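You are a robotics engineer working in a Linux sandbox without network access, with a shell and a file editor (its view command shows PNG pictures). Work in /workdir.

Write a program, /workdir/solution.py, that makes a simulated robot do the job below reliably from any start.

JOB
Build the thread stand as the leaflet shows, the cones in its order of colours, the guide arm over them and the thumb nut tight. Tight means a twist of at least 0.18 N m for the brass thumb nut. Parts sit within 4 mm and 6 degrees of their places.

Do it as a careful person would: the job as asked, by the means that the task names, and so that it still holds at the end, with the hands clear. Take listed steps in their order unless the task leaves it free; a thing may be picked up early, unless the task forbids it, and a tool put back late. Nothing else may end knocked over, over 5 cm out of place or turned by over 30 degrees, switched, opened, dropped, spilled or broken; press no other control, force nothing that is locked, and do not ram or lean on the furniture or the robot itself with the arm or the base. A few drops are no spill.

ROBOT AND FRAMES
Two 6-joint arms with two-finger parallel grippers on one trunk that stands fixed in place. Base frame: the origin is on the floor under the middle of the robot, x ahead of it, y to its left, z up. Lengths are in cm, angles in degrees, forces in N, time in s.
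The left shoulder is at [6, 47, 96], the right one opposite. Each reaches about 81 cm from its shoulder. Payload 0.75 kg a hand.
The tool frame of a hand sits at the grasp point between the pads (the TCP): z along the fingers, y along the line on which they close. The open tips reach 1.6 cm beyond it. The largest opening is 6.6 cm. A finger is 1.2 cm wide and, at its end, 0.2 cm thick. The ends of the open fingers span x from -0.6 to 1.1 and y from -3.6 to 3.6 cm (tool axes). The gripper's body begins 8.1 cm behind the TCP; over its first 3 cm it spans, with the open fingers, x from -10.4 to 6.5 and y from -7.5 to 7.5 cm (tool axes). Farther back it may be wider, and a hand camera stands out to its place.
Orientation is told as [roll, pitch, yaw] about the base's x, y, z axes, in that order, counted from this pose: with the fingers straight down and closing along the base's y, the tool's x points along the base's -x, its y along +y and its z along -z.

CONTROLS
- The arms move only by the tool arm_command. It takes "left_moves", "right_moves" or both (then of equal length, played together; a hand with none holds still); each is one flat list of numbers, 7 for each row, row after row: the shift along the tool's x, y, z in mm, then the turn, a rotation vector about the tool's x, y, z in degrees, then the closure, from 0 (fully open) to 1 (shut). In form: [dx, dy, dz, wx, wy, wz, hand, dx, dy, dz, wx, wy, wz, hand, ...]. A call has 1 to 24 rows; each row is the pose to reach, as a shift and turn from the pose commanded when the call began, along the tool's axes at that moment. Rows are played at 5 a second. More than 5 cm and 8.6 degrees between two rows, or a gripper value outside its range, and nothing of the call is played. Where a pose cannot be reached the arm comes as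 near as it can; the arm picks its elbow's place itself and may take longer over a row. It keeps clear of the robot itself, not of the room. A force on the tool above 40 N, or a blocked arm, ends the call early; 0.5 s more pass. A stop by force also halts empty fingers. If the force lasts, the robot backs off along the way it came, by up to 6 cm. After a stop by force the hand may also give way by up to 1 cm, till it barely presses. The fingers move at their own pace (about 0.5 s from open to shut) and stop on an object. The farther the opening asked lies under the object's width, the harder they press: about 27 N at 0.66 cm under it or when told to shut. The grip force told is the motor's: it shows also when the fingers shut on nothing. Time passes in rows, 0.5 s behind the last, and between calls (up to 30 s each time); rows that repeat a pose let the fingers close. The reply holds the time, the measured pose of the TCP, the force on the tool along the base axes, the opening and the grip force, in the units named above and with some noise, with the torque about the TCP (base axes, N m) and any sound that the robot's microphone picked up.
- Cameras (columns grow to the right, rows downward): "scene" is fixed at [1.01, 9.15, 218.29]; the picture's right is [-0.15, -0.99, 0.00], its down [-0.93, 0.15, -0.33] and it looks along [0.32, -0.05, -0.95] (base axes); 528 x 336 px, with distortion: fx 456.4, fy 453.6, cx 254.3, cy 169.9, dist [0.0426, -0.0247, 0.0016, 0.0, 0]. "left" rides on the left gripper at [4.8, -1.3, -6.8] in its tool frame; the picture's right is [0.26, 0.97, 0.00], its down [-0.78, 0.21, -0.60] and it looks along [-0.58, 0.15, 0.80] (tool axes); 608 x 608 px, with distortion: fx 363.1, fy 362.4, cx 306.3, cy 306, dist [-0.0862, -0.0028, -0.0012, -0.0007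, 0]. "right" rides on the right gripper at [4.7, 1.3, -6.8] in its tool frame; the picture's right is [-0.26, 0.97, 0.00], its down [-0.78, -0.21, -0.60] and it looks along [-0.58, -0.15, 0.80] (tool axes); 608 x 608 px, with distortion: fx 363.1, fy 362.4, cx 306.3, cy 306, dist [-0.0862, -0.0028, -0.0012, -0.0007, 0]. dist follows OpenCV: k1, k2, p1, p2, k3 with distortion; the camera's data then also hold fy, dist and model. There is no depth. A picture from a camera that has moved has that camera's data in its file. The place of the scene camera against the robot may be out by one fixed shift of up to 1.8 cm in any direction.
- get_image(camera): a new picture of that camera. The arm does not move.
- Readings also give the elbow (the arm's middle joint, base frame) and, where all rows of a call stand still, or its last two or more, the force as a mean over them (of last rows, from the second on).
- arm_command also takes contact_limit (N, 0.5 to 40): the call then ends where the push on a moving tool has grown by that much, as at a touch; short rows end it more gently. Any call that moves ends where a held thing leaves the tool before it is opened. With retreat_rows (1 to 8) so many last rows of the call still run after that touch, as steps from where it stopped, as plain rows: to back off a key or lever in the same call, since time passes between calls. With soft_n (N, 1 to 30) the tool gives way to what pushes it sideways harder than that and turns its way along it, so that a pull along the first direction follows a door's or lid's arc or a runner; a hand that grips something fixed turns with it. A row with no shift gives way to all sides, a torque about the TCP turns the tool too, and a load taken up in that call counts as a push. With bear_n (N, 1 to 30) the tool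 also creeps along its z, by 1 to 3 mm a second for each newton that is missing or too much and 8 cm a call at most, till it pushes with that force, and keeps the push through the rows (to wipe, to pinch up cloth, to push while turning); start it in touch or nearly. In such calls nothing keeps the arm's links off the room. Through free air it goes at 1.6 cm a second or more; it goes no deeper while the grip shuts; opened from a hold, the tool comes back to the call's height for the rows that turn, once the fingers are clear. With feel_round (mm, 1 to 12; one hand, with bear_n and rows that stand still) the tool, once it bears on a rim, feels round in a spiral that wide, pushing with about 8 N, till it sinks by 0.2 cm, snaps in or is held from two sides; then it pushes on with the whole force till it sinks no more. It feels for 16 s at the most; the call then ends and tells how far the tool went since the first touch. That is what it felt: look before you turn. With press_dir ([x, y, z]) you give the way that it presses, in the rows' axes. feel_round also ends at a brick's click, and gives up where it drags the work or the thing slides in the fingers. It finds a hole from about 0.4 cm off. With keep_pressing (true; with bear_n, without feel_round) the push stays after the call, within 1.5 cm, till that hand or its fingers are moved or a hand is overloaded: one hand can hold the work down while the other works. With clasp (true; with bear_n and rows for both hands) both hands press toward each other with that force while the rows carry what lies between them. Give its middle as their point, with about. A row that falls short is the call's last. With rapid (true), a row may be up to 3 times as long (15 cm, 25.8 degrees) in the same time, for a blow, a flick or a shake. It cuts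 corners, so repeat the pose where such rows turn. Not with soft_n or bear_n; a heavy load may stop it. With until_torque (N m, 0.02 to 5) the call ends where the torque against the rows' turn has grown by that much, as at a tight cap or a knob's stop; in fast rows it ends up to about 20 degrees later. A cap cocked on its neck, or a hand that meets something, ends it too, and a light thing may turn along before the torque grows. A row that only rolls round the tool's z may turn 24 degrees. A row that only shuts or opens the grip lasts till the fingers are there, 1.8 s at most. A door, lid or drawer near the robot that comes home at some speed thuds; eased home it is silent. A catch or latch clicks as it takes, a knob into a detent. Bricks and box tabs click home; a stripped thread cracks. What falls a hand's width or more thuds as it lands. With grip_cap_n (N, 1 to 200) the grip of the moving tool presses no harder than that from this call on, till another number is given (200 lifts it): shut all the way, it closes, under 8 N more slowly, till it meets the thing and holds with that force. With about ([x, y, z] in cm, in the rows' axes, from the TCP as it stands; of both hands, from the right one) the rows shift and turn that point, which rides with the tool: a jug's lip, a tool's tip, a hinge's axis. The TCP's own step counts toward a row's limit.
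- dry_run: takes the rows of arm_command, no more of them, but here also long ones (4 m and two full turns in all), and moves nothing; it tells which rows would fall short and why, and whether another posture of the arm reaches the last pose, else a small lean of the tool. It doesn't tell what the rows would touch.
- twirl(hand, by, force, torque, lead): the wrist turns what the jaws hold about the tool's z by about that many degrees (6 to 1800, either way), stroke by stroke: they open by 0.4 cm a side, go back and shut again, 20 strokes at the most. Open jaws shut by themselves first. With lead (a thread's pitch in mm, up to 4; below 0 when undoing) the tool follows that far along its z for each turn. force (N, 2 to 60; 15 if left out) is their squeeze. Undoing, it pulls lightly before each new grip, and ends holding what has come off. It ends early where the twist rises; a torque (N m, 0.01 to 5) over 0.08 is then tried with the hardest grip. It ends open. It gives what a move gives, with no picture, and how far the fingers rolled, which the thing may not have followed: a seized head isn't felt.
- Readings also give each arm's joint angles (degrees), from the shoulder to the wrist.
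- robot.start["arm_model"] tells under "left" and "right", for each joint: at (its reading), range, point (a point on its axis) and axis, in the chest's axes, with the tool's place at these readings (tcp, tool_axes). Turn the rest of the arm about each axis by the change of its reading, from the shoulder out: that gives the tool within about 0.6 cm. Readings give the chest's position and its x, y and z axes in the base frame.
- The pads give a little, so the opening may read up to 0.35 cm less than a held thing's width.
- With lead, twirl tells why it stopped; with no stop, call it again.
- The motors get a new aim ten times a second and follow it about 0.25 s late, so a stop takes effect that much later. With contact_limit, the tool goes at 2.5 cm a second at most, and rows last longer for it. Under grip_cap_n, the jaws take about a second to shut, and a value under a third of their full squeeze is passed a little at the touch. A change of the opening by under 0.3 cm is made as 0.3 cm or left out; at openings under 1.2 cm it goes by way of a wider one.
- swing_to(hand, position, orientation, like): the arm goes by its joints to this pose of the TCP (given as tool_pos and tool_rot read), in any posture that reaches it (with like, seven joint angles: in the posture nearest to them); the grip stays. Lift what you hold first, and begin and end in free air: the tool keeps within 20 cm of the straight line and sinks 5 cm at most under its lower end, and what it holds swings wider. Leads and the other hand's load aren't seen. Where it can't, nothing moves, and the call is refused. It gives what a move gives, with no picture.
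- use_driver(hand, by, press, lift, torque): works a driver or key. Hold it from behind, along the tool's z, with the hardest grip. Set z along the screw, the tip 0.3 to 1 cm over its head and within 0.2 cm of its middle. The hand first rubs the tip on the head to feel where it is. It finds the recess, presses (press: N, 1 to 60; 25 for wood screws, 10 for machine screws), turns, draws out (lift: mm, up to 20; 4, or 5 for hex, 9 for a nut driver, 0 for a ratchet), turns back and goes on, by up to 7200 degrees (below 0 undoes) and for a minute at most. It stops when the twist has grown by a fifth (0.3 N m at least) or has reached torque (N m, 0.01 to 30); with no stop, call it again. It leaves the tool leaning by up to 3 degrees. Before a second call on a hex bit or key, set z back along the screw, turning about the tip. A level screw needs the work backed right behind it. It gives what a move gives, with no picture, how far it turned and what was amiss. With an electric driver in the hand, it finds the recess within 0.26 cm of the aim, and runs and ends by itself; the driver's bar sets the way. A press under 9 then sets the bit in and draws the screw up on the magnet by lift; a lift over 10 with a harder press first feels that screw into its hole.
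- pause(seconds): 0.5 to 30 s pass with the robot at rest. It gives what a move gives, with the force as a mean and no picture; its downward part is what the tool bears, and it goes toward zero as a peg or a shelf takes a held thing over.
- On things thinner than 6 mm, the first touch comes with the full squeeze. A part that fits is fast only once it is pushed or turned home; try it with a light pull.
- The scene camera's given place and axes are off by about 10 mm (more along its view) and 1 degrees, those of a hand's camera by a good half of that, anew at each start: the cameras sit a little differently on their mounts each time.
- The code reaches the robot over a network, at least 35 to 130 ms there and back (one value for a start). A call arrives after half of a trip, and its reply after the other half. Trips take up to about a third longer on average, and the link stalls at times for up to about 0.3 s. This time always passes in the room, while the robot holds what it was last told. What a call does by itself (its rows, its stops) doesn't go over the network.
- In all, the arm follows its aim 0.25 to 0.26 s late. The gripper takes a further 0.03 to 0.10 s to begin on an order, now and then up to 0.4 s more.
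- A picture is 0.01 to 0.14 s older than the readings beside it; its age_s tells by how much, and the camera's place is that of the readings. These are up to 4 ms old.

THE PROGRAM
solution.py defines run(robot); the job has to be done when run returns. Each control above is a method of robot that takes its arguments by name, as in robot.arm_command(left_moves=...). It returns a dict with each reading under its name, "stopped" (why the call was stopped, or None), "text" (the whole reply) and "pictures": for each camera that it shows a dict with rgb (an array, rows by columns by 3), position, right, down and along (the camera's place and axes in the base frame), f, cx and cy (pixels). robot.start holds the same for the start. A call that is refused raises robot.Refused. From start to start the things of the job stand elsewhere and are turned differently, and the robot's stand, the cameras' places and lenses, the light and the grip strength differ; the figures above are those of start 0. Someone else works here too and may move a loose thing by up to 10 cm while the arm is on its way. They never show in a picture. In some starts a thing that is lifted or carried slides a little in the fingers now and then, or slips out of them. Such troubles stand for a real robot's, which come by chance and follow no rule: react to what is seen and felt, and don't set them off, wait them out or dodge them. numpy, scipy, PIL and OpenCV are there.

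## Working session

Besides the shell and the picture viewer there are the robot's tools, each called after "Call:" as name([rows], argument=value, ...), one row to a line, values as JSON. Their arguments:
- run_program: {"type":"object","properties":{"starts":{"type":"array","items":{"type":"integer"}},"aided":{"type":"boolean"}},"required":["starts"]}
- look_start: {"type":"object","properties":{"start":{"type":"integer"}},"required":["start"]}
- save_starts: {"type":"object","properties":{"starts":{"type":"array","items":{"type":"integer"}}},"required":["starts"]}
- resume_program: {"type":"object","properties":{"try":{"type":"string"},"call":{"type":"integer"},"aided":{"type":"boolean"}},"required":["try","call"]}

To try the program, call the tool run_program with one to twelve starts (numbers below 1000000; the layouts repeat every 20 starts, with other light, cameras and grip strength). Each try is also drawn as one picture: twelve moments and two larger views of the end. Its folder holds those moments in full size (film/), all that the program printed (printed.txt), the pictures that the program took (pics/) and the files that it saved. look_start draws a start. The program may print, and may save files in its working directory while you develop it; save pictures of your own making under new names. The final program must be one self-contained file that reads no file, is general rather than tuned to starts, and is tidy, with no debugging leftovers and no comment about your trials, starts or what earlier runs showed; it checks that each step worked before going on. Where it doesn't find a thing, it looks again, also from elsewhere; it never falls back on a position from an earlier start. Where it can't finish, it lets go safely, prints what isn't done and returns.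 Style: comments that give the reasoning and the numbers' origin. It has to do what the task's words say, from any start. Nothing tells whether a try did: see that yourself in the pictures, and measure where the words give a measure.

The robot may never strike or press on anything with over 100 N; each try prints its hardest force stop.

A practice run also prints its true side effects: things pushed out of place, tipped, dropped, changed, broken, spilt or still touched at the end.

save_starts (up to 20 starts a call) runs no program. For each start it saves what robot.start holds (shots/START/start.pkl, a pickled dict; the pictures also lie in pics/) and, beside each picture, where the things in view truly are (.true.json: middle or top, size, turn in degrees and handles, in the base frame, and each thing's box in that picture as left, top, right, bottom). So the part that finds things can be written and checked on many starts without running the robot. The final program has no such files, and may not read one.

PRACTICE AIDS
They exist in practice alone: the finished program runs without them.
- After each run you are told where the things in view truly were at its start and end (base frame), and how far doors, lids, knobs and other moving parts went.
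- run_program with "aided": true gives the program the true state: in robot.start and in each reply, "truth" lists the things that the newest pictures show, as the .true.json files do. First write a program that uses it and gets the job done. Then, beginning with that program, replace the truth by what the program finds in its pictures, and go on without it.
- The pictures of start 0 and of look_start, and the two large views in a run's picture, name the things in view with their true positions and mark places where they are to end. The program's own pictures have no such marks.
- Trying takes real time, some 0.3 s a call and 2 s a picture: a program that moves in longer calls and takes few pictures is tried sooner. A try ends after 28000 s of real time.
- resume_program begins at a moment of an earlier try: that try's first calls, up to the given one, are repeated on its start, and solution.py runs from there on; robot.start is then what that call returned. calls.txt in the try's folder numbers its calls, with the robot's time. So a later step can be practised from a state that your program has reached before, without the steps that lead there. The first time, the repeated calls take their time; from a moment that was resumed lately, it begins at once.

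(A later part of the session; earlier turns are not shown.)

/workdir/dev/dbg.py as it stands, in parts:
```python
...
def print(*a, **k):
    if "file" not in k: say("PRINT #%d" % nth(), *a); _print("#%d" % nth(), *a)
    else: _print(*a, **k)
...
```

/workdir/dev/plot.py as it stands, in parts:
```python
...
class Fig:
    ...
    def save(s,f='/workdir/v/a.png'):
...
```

```bash
cd /workdir; cat src/*.py > /tmp/clean.py; python - <<'E'
import ast,re,collections
src=open('/tmp/clean.py').read()
t=ast.parse(src)
names=collections.Counter(re.findall(r'[A-Za-z_]\w*',re.sub(r'#.*','',src)))
defs=[]
for n in ast.walk(t):
    if isinstance(n,(ast.FunctionDef,ast.ClassDef)): defs.append(n.name)
    if isinstance(n,ast.Name) and isinstance(n.ctx,ast.Store): defs.append(n.id)
    if isinstance(n,ast.Attribute) and isinstance(n.ctx,ast.Store): defs.append(n.attr)
    if isinstance(n,ast.arg): defs.append(n.arg)
print("once:",sorted({d for d in defs if names[d]<2}))
loads={n.attr for n in ast.walk(t) if isinstance(n,ast.Attribute) and isinstance(n.ctx,ast.Load)}
print("attr never loaded:",{n.attr for n in ast.walk(t) if isinstance(n,ast.Attribute) and isinstance(n.ctx,ast.Store)}-loads)
L=src.splitlines(); print(len(L), collections.Counter(len(l)//10*10 for l in L if len(l)>110))
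for f in ast.walk(t):
    if isinstance(f,ast.FunctionDef):
        used={n.id for n in ast.walk(f) if isinstance(n,ast.Name) and isinstance(n.ctx,ast.Load)}
        st={n.id for n in ast.walk(f) if isinstance(n,ast.Name) and isinstance(n.ctx,ast.Store)}|{a.arg for a in f.args.args}
        u=st-used-{'_','self'}
        if u: print(f.name,u)
E
python -m pyflakes /tmp/clean.py 2>&1 | head; python -c "import black" 2>&1; python -c "import yapf" 2>&1; python -c "import autopep8" 2>&1; python --version
```

```text
once: []
attr never loaded: set()
2486 Counter({110: 82, 120: 51, 130: 29, 140: 10, 150: 1})
python3.13: No module named pyflakes
Traceback (most recent call last):
  File "<string>", line 1, in <module>
    import black
ModuleNotFoundError: No module named 'black'
Traceback (most recent call last):
  File "<string>", line 1, in <module>
    import yapf
ModuleNotFoundError: No module named 'yapf'
Traceback (most recent call last):
  File "<string>", line 1, in <module>
    import autopep8
ModuleNotFoundError: No module named 'autopep8'
Python 3.13.15
```

```bash
cd /workdir; dev/py - <<'E' 2>/dev/null || true
E
python - <<'E'
from PIL import Image
import glob
ims=[]
for s in (144,149,141,145):
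    f=sorted(glob.glob(f'/workdir/runs/031_start{s}/film/11_*.png'))[0]
    im=Image.open(f).convert('RGB'); w,h=im.size; print(f,im.size)
    ims.append(im.resize((800,int(800*h/w))))
W=Image.new('RGB',(1600,2*ims[0].size[1]))
for i,im in enumerate(ims): W.paste(im,((i%2)*800,(i//2)*im.size[1]))
W.save('/workdir/v/a.png')
E
```

```text
/workdir/runs/031_start144/film/11_988s.png (640, 400)
/workdir/runs/031_start149/film/11_567s.png (640, 400)
/workdir/runs/031_start141/film/11_355s.png (640, 400)
/workdir/runs/031_start145/film/11_943s.png (640, 400)
```

View /workdir/v/a.png

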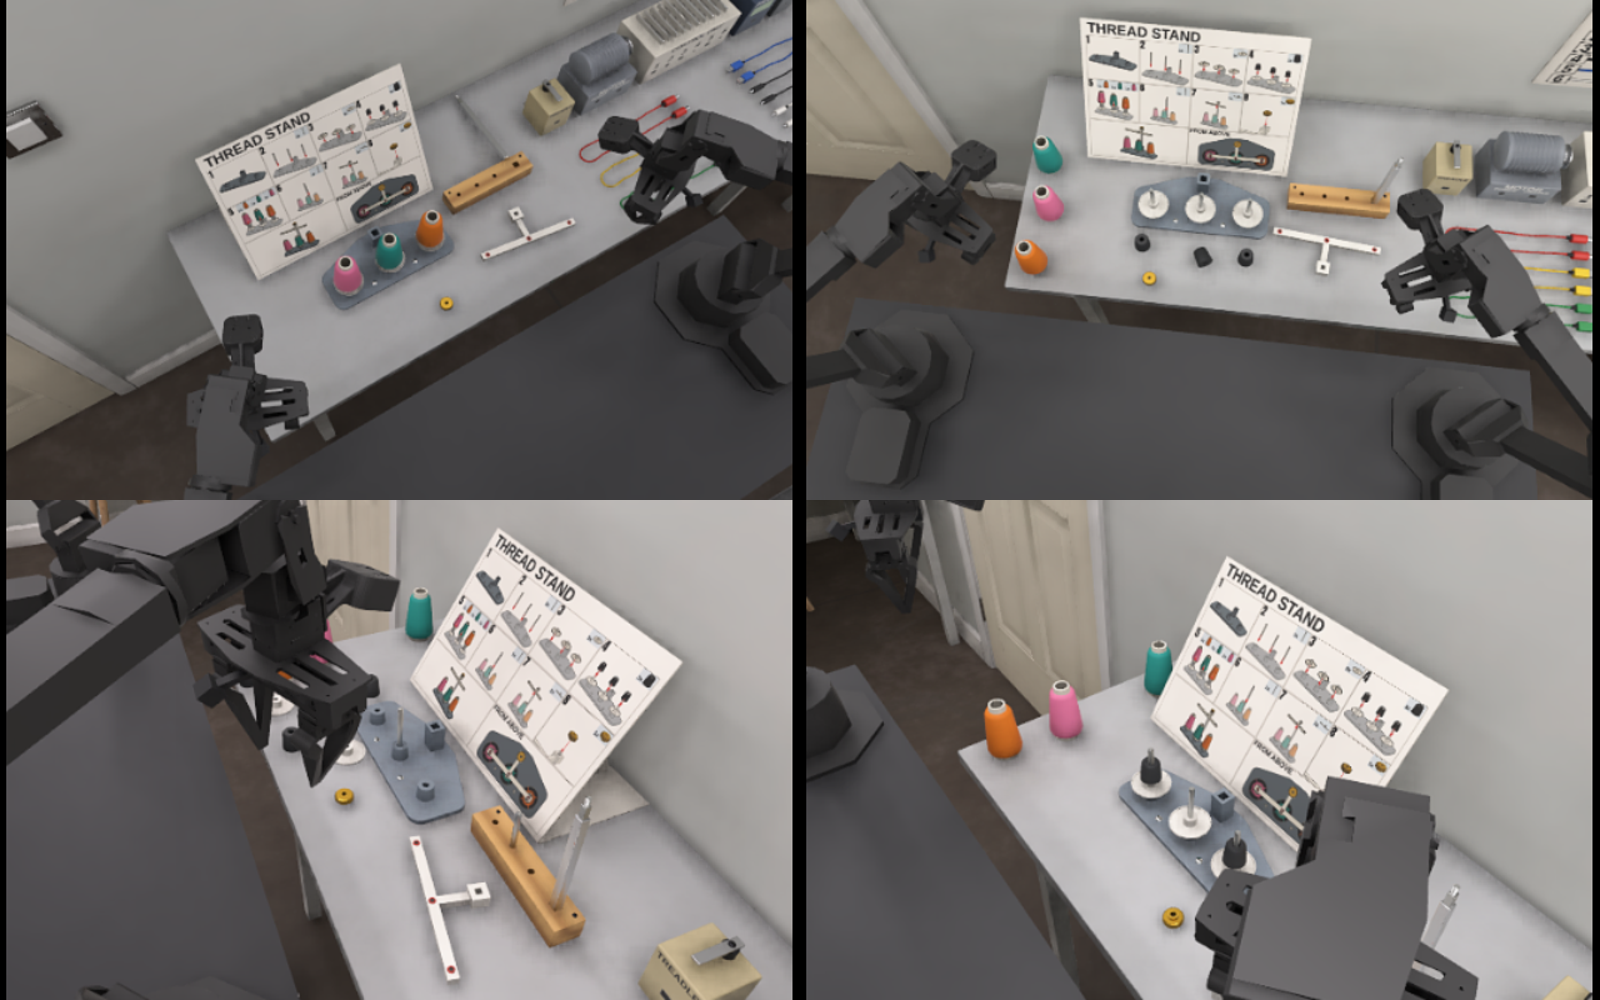

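```bash
cd /workdir; for f in src/*.py; do awk -v f=$f 'length>120 {print f":"NR": "$0}' $f; done | cut -c5-
```

```text
a_geometry.py:156:         wrist = math.atan2(s * M[1, 2], s * M[0, 2]), s * math.acos(np.clip(M[2, 2], -1, 1)), math.atan2(s * M[2, 1], -s * M[2, 0])
b_shapes.py:104:     return frame @ pose(None, [(x0 + x1) / 2, (y0 + y1) / 2, (z0 + z1) / 2]), [(x1 - x0) / 2, (y1 - y0) / 2, (z1 - z0) / 2, 0]
b_shapes.py:131:     shape = Shape(0.4).loft([ring(rounded(corners, 1.9, inset), z) for inset, z in ((0, 0), (0, 0.8), (0.06, 0.94), (0.2, 1))])
b_shapes.py:132:     solids = [cuboid(-3.9, 5.5, -13.9, 13.9, 0, 1), cuboid(5.5, 8.3, -9, 9, 0, 1), cuboid(4.8, 7.2, -1.2, 1.2, 1, SOCKET_TOP)]
b_shapes.py:134:         shape.lathe([(1.4, 1), (1.2, BOSS_TOP), (0.54, BOSS_TOP), (0.43, 3.1), (0.43, 2.2)], (0, y), creases=(0, 1, 3), skip=(4,))
b_shapes.py:149:     return Kind("guide arm", "white", 360, shape, [cuboid(-1.2, 1.2, -1.2, 1.2, 0, HUB_TOP), cuboid(*stem), cuboid(*bar)])
b_shapes.py:162: RACK = Kind("rack", "vivid", 180, Shape(0.4).block(-2.2, 2.2, -10, 10, 0, RACK_TOP, creases=(0, 1), upright_creases=True),
b_shapes.py:165: SPINDLE = Kind("spindle", None, 0, Shape(0.2, 0.03).lathe([(0.4, 0), (0.4, 9.4), (0.3, SPINDLE_TOP)], creases=(2,), skip=(0,)),
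b_shapes.py:168:             Shape(0.25, 0.04).lathe([(0.6, 0), (0.6, MAST_SHOULDER), (0.39, MAST_SHOULDER), (0.39, TENON_TOP)], outline=SQUARE,
b_shapes.py:169:                                     creases=(1, 3), upright_creases=True, skip=(0,)).lathe([(0.29, TENON_TOP), (0.29, STUD_TOP)], skip=(0,)),
b_shapes.py:172:             Shape().lathe([(3, 0.14), (3, 0.45), (2.85, 0.45), (2.85, 0.25), (1, 0.25), (1, 1.6), (0.42, 1.6), (0.42, 0.6)],
b_shapes.py:176:               Shape(0.25).lathe([(1.54, 0), (1.64, 0.15), (1.37, 2.96), (1.22, 3.18), (0.44, 3.18), (0.44, 2.2)], creases=(4,), skip=(5,)),
b_shapes.py:179:             Shape(rough=0.04).lathe([(2.05, 0), (2.05, 0.67), (2.58, 0.91), (2.8, 1.46), (2.04, 8.45), (1.75, 8.97), (1.34, 9.07), (1.29, 10),
b_shapes.py:183:            Shape().lathe([(0.7, 0), (0.7, 0.45), (1.22, 0.45), (1.37, 0.58), (1.37, 1.18), (1.22, 1.42), (0.31, 1.42), (0.31, 0.4)],
c_vision.py:43:                 "slate": lambda: above(tone[..., 2] - tone[..., 0], 0.11, 0.04) * above(-chroma, -0.55, 0.1) * above(light, -1.0, 0.15),
c_vision.py:109:         keep[keep] = ~hidden_by(screens, camera[:3, 3], apply(place, shape.points[index[keep]] + shape.sunk[index[keep], None] * UP))
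c_vision.py:152:         pattern = np.c_[-nx * self.rim[chosen], -ny * self.rim[chosen], nx * nx - ny * ny, 2 * nx * ny].astype(np.float32)
c_vision.py:182:         self.in_view, self.support, self.contrast, self.share, self.evidence, self.surprise = False, 0.0, 0.0, 0.0, 0.0, 0.0
d_belief.py:116:         self.pairs = [(self.reading, camera_pose(start["pictures"][side]))]  # each picture's place, with the reading before it
e_scene.py:8: SOUGHT = {BASE: (1, 1.0), RACK: (1, 2.2), CONE: (3, 4.0), DISH: (3, 0.5), SLEEVE: (3, 1.6), GUIDE: (1, 0.8), NUT: (1, 0.9)}
e_scene.py:24:     gaps = [np.linalg.norm(np.maximum(np.abs(cells - frame[:2, 3]) - size[:2], 0), axis=2) - size[3] for frame, size in kind.solids]
e_scene.py:64:         return [thing for thing in self.all(kind) if (thing.misses or thing.sightings < 2) and not thing.seat and not thing.holder]
e_scene.py:95:         self.belief.absorb(relation, pose(rod.place[:3, :3], seat.place[:3, 3]), np.diag([600.0] * 3 + [0.0] * 3), np.zeros(6))
e_scene.py:135:         fit = Fit(shot.view, shot.camera, shape, paint, place, slope @ self.belief.cov @ slope.T + roughness, screens, self.rng)
e_scene.py:172:             if any(new.support > 0.5 and (new.evidence > 1.2 * old.evidence + 1.5 or old.surprise > 4) for old, new in zip(best, wider)):
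e_scene.py:198:                 thing.hue = thing.hue + self.hue_at(shot, apply(thing.world, np.outer(np.arange(2, 7.5, 0.5), UP)), screens)
e_scene.py:235:         known = [(thing.kind.shape, thing.world, 0.3) for thing in self.things if thing.seat or thing.holder or not thing.misses]
e_scene.py:242:             inner, outer = footprint(kind, yaw, -0.3 * (not kind.symmetry)), footprint(kind, yaw, 2.2) - footprint(kind, yaw, 0.9)
e_scene.py:243:             scores.append(cv2.filter2D(evidence, -1, 0.6 * inner / inner.sum() - 0.4 * outer / outer.sum(), borderType=cv2.BORDER_CONSTANT))
f_arm.py:24:         self.load, self.load_width, self.grip, self.source = None, 0.0, None, None  # the part in hand, and how it was taken
f_arm.py:45:         elif free and abs(self.q[4]) > 8 and self.q[2] > 33 and np.abs(miss).max() < 1:  # a stretched arm doesn't keep to its command
f_arm.py:51:         count = max(np.linalg.norm(twist[:3]) / shift, np.linalg.norm(twist[3:]) / (turn * DEG), np.abs(end - start).max() / (2.5 * turn))
f_arm.py:124:         """Go straight up. An arm that is too stretched for it also tips the hand toward level, which brings the wrist nearer."""
f_arm.py:174:             reply = self.job.call("swing_to", hand=self.side, position=T[:3, 3].tolist(), orientation=to_rpy(T[:3, :3]).tolist(),
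g_room.py:8:     rows = [np.linspace(a + inset, b - inset, math.ceil((b - a - 2 * inset) / inset - 1e-6) + 1) for a, b in zip(low, high)]
g_room.py:16:         x0, x1, y0, y1 = (np.interp(z, [-8.1, -5.5, 1.65], v) for v in ([-1.9, -2.7, -0.16], [1.9, 2.7, 0.83], [0.3, 0.4, 0], [2.8, 3.1, 0.17]))
g_room.py:76:         return (np.hypot(np.maximum(side, 0), np.maximum(z, 0)) + np.minimum(np.maximum(side, z), 0)).min(1) - balls[:, 3]
g_room.py:91:         return np.array([gaps.min(), apart.min() - 3])  # 3 cm between the arms keeps the robot's own guard from stepping in
g_room.py:125:             needed = [tight - 0.25 * np.abs(tight) + 0.25 * np.linalg.norm(corners(q) - end, axis=1).max() - 0.05 for end, tight in ends]
g_room.py:134:             via = arm.joints_for(pose(T[:3, :3], T[:3, 3] + UP * height - (back + more) * unit((T[:3, 3] - arm.kin.shoulder) * [1, 1, 0])), q)
h_plan.py:31:     MAST: [Grip((0, 0, 17.6), 1.2, 0), Grip((0, 0, 20.1), 0.78, 0, 0.5)] + [Grip((0, 0, 21.7), 0.58, f, 2.0) for f in (30, 45, 60)],
h_plan.py:81:     # Each term is about 1 where a stance begins to be a nuisance. With the elbow under 28 degrees, steps of a millimetre fail.
h_plan.py:82:     cost = (tilt / 45) ** 2 + 3 * max(1.3 - gap, 0) ** 2 + max(45 - stretch, 0) ** 2 / 400 + max(28 - stretch, 0) / 2 + max(20 - straight, 0) / 12
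h_plan.py:105:     pairs = [(taking[key].cost + giving[key].cost + key[1].cost, taking[key], giving[key]) for key in taking if key in giving]
h_plan.py:125:         return all(allowed(arm, q) and q[2] > 28 and abs(q[4]) > 14 and room.gap(arm, q, grip.width + SLACK) > 1 for q in joints)
i_job.py:7: LOOKOUTS = [(33, 8, 34, -10, -8), (36, 10, 30, -12, 20), (28, 24, 32, -40, 5), (32, 27, 36, 5, -12), (48, 30, 35, 0, -5),
i_job.py:87:     def viewpoints(self, arm, targets, room, screens, across=None, distances=(19, 25, 33), dips=(12, 25, 40, 60), anew=False):
i_job.py:134:         room = Room(self.scene, (), np.vstack([arm_balls(arm, q, 4.0) for q in [arm.q, *postures, *giving.joints[[0, -1]]]]
i_job.py:135:                                               + [outline_balls(thing.kind, seat.at(h))[::4] for h in (seat.height, seat.entry + 2)]))
i_job.py:205:         jumped = self.scene.grant_jump(shots, thing, [loose_in_hand(thing, grip, *jump) for jump in ((0.2, 3), (0.6, 9))])
i_job.py:211:             if any([self.scene.measure(shot, thing, worth=arm.views ** -2.0 if shot.arm is arm else 1.0) for shot in jumped or shots]):
i_job.py:238:         return wrapped(bearing(thing.place[:3, 0]) - bearing(self.scene.one(BASE).place[:3, 0]), thing.kind.symmetry) if thing.kind.symmetry else 0
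i_job.py:267:         twists = [min(k / 2, (16 - k) / 2, 1) * np.r_[shift * rz(45 * k)[:, 0], lean * DEG * (rz(-45 * k)[:, 0] + UP * math.sin(k))]
j_nut.py:13:     # With the pads' middle under 0.95 cm up the nut, the finger tips drag the guide arm along; over 1.8 cm they miss the knurls.
j_nut.py:19:         """Choose the arm and tilt for a wide swing with little tilt, and mark the headings along it at which the twist is read."""
j_nut.py:21:         options = [(sweep(arm, room, self.GRIP, nut.seat.at(self.HOME), tilt), arm, tilt) for arm in hands.arms for tilt in TILTS]
j_nut.py:23:                    if len(headings) > 4 and stance(arm, room, self.GRIP, nut.place, np.median(headings), tilt, hover(NUT, self.GRIP))]
j_nut.py:27:         # The twist swings up and down with the knurls every 30 degrees, so it takes four readings 14 degrees apart to tell it.
j_nut.py:93:         """Grip at a mark and turn till the swing ends, the nut stands or it is lost. Gives the last four twists if they are firm."""
j_nut.py:138:             # The thread keeps the highest twist that it has had. A single reading may be 0.04 N m off, so a fifth of them have to vouch for it.
k_build.py:46:                 self.look_at(self.arms[0], [apply(scene.one(LEAFLET).place @ LEAFLET_FACE, [0, 10.5, 5])], distances=(35,), anew=True)
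k_build.py:56:             shot = self.look_at(arm, [apply(rack.place, [0, y, 11]) for y in (-7, 7)], distances=(30,), across=rack.place[:3, 1], anew=True)
k_build.py:58:             supports = [self.scene.fit(shot, end.linked, MAST.shape, None, self.scene.screens(shot), IN_A_HOLE)[0].support for end in ends]
k_build.py:73:         for arm in 2 * sorted(self.arms, key=lambda arm: np.linalg.norm(near - arm.kin.shoulder)) if near is not None else ():
k_build.py:98:             return [Seat(base, pose(None, [*spot, 0]), height, BOSS_TOP if kind is SPINDLE else SOCKET_TOP) for spot in spots]
k_build.py:100:             return [Seat(self.occupant(seat), np.eye(4), height - PLATE_TOP, SPINDLE_TOP) for seat in self.seats[SPINDLE]]
k_build.py:118:         """Places on the bench where a part fits with 1.5 cm to spare; those that are near midway and have 3 cm come first."""
k_build.py:119:         kind, room = thing.kind, Room(self.scene, [thing], to_come=[*reserved, *[(k, place) for k in STEPS for place in self.nominal(k)]])
k_build.py:120:         on_the_bench = cv2.morphologyEx(self.scene.bare.astype(np.uint8), cv2.MORPH_CLOSE, np.ones((5, 5))) & (GRID[..., 0] > 26)
k_build.py:167:         """The first of the seats that a part can be brought to as it now sits between the pads, and the stance for it."""
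k_build.py:172:             option = best_stance(arm, self.room_at(seat), thing.kind, arm.grip, seat.place, tilt, max(hover(thing.kind, arm.grip), clearing(seat)))
k_build.py:187:         if np.linalg.norm(foot[:2]) > (1.0 if thing.kind in RODS else 0.35) or not -0.7 < foot[2] - seat.height < 0.3 or lean > 5:
k_build.py:200:         """A part that slips out right over the seat it came from or goes to is caught by it, which is yet to be seen."""
k_build.py:225:         """The last resort for a part that can't be made out or set upright: lower it onto a bare spot as it hangs, and open."""
k_build.py:231:             if all(allowed(arm, q) and room.gap(arm, q, arm.grip.width + SLACK, loaded=True, tips_low=True) > 0.3 for q in (low, high)):
k_build.py:274:         parts = [thing for thing in scene.all(kind) if thing.seat not in self.seats[kind] and thing not in scene.strays(kind)]
k_build.py:275:         taking, giving = {thing: self.taking(thing) for thing in parts}, {seat: self.giving(kind, seat) for seat in seats}
k_build.py:276:         carries = {(thing, seat): best_carry(taking[thing], giving[seat]) for thing in parts for seat in seats if self.suits(thing, seat)}
k_build.py:280:         deals = [[pair for pair in zip(order, seats) if pair in carries] for order in itertools.permutations(parts + [None] * len(seats), len(seats))]
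k_build.py:283:         thing, seat = max(deal, key=lambda pair: (carries[pair][2].cost if carries[pair][2] else -1 - (not taking[pair[0]])))
k_build.py:294:         """Move a loose part that keeps the fingers from this one or from its seat, else one that is in the way midway."""
k_build.py:318:                 to_come = [(k, place) for k in earlier + [thing.kind] * (STEPS[thing.kind][0] is BOSSES) for place in self.nominal(k)]
k_build.py:377:                 right += np.linalg.norm(foot - seat.height * UP) < 0.4 and max(lean, abs(self.skew(self.occupant(seat)))) < 6
k_build.py:386:                 self.look_at(arm, [apply(self.scene.one(BASE).place, [2, 0, z]) for z in (3, 22)], distances=(36,), dips=(25, 40))
```

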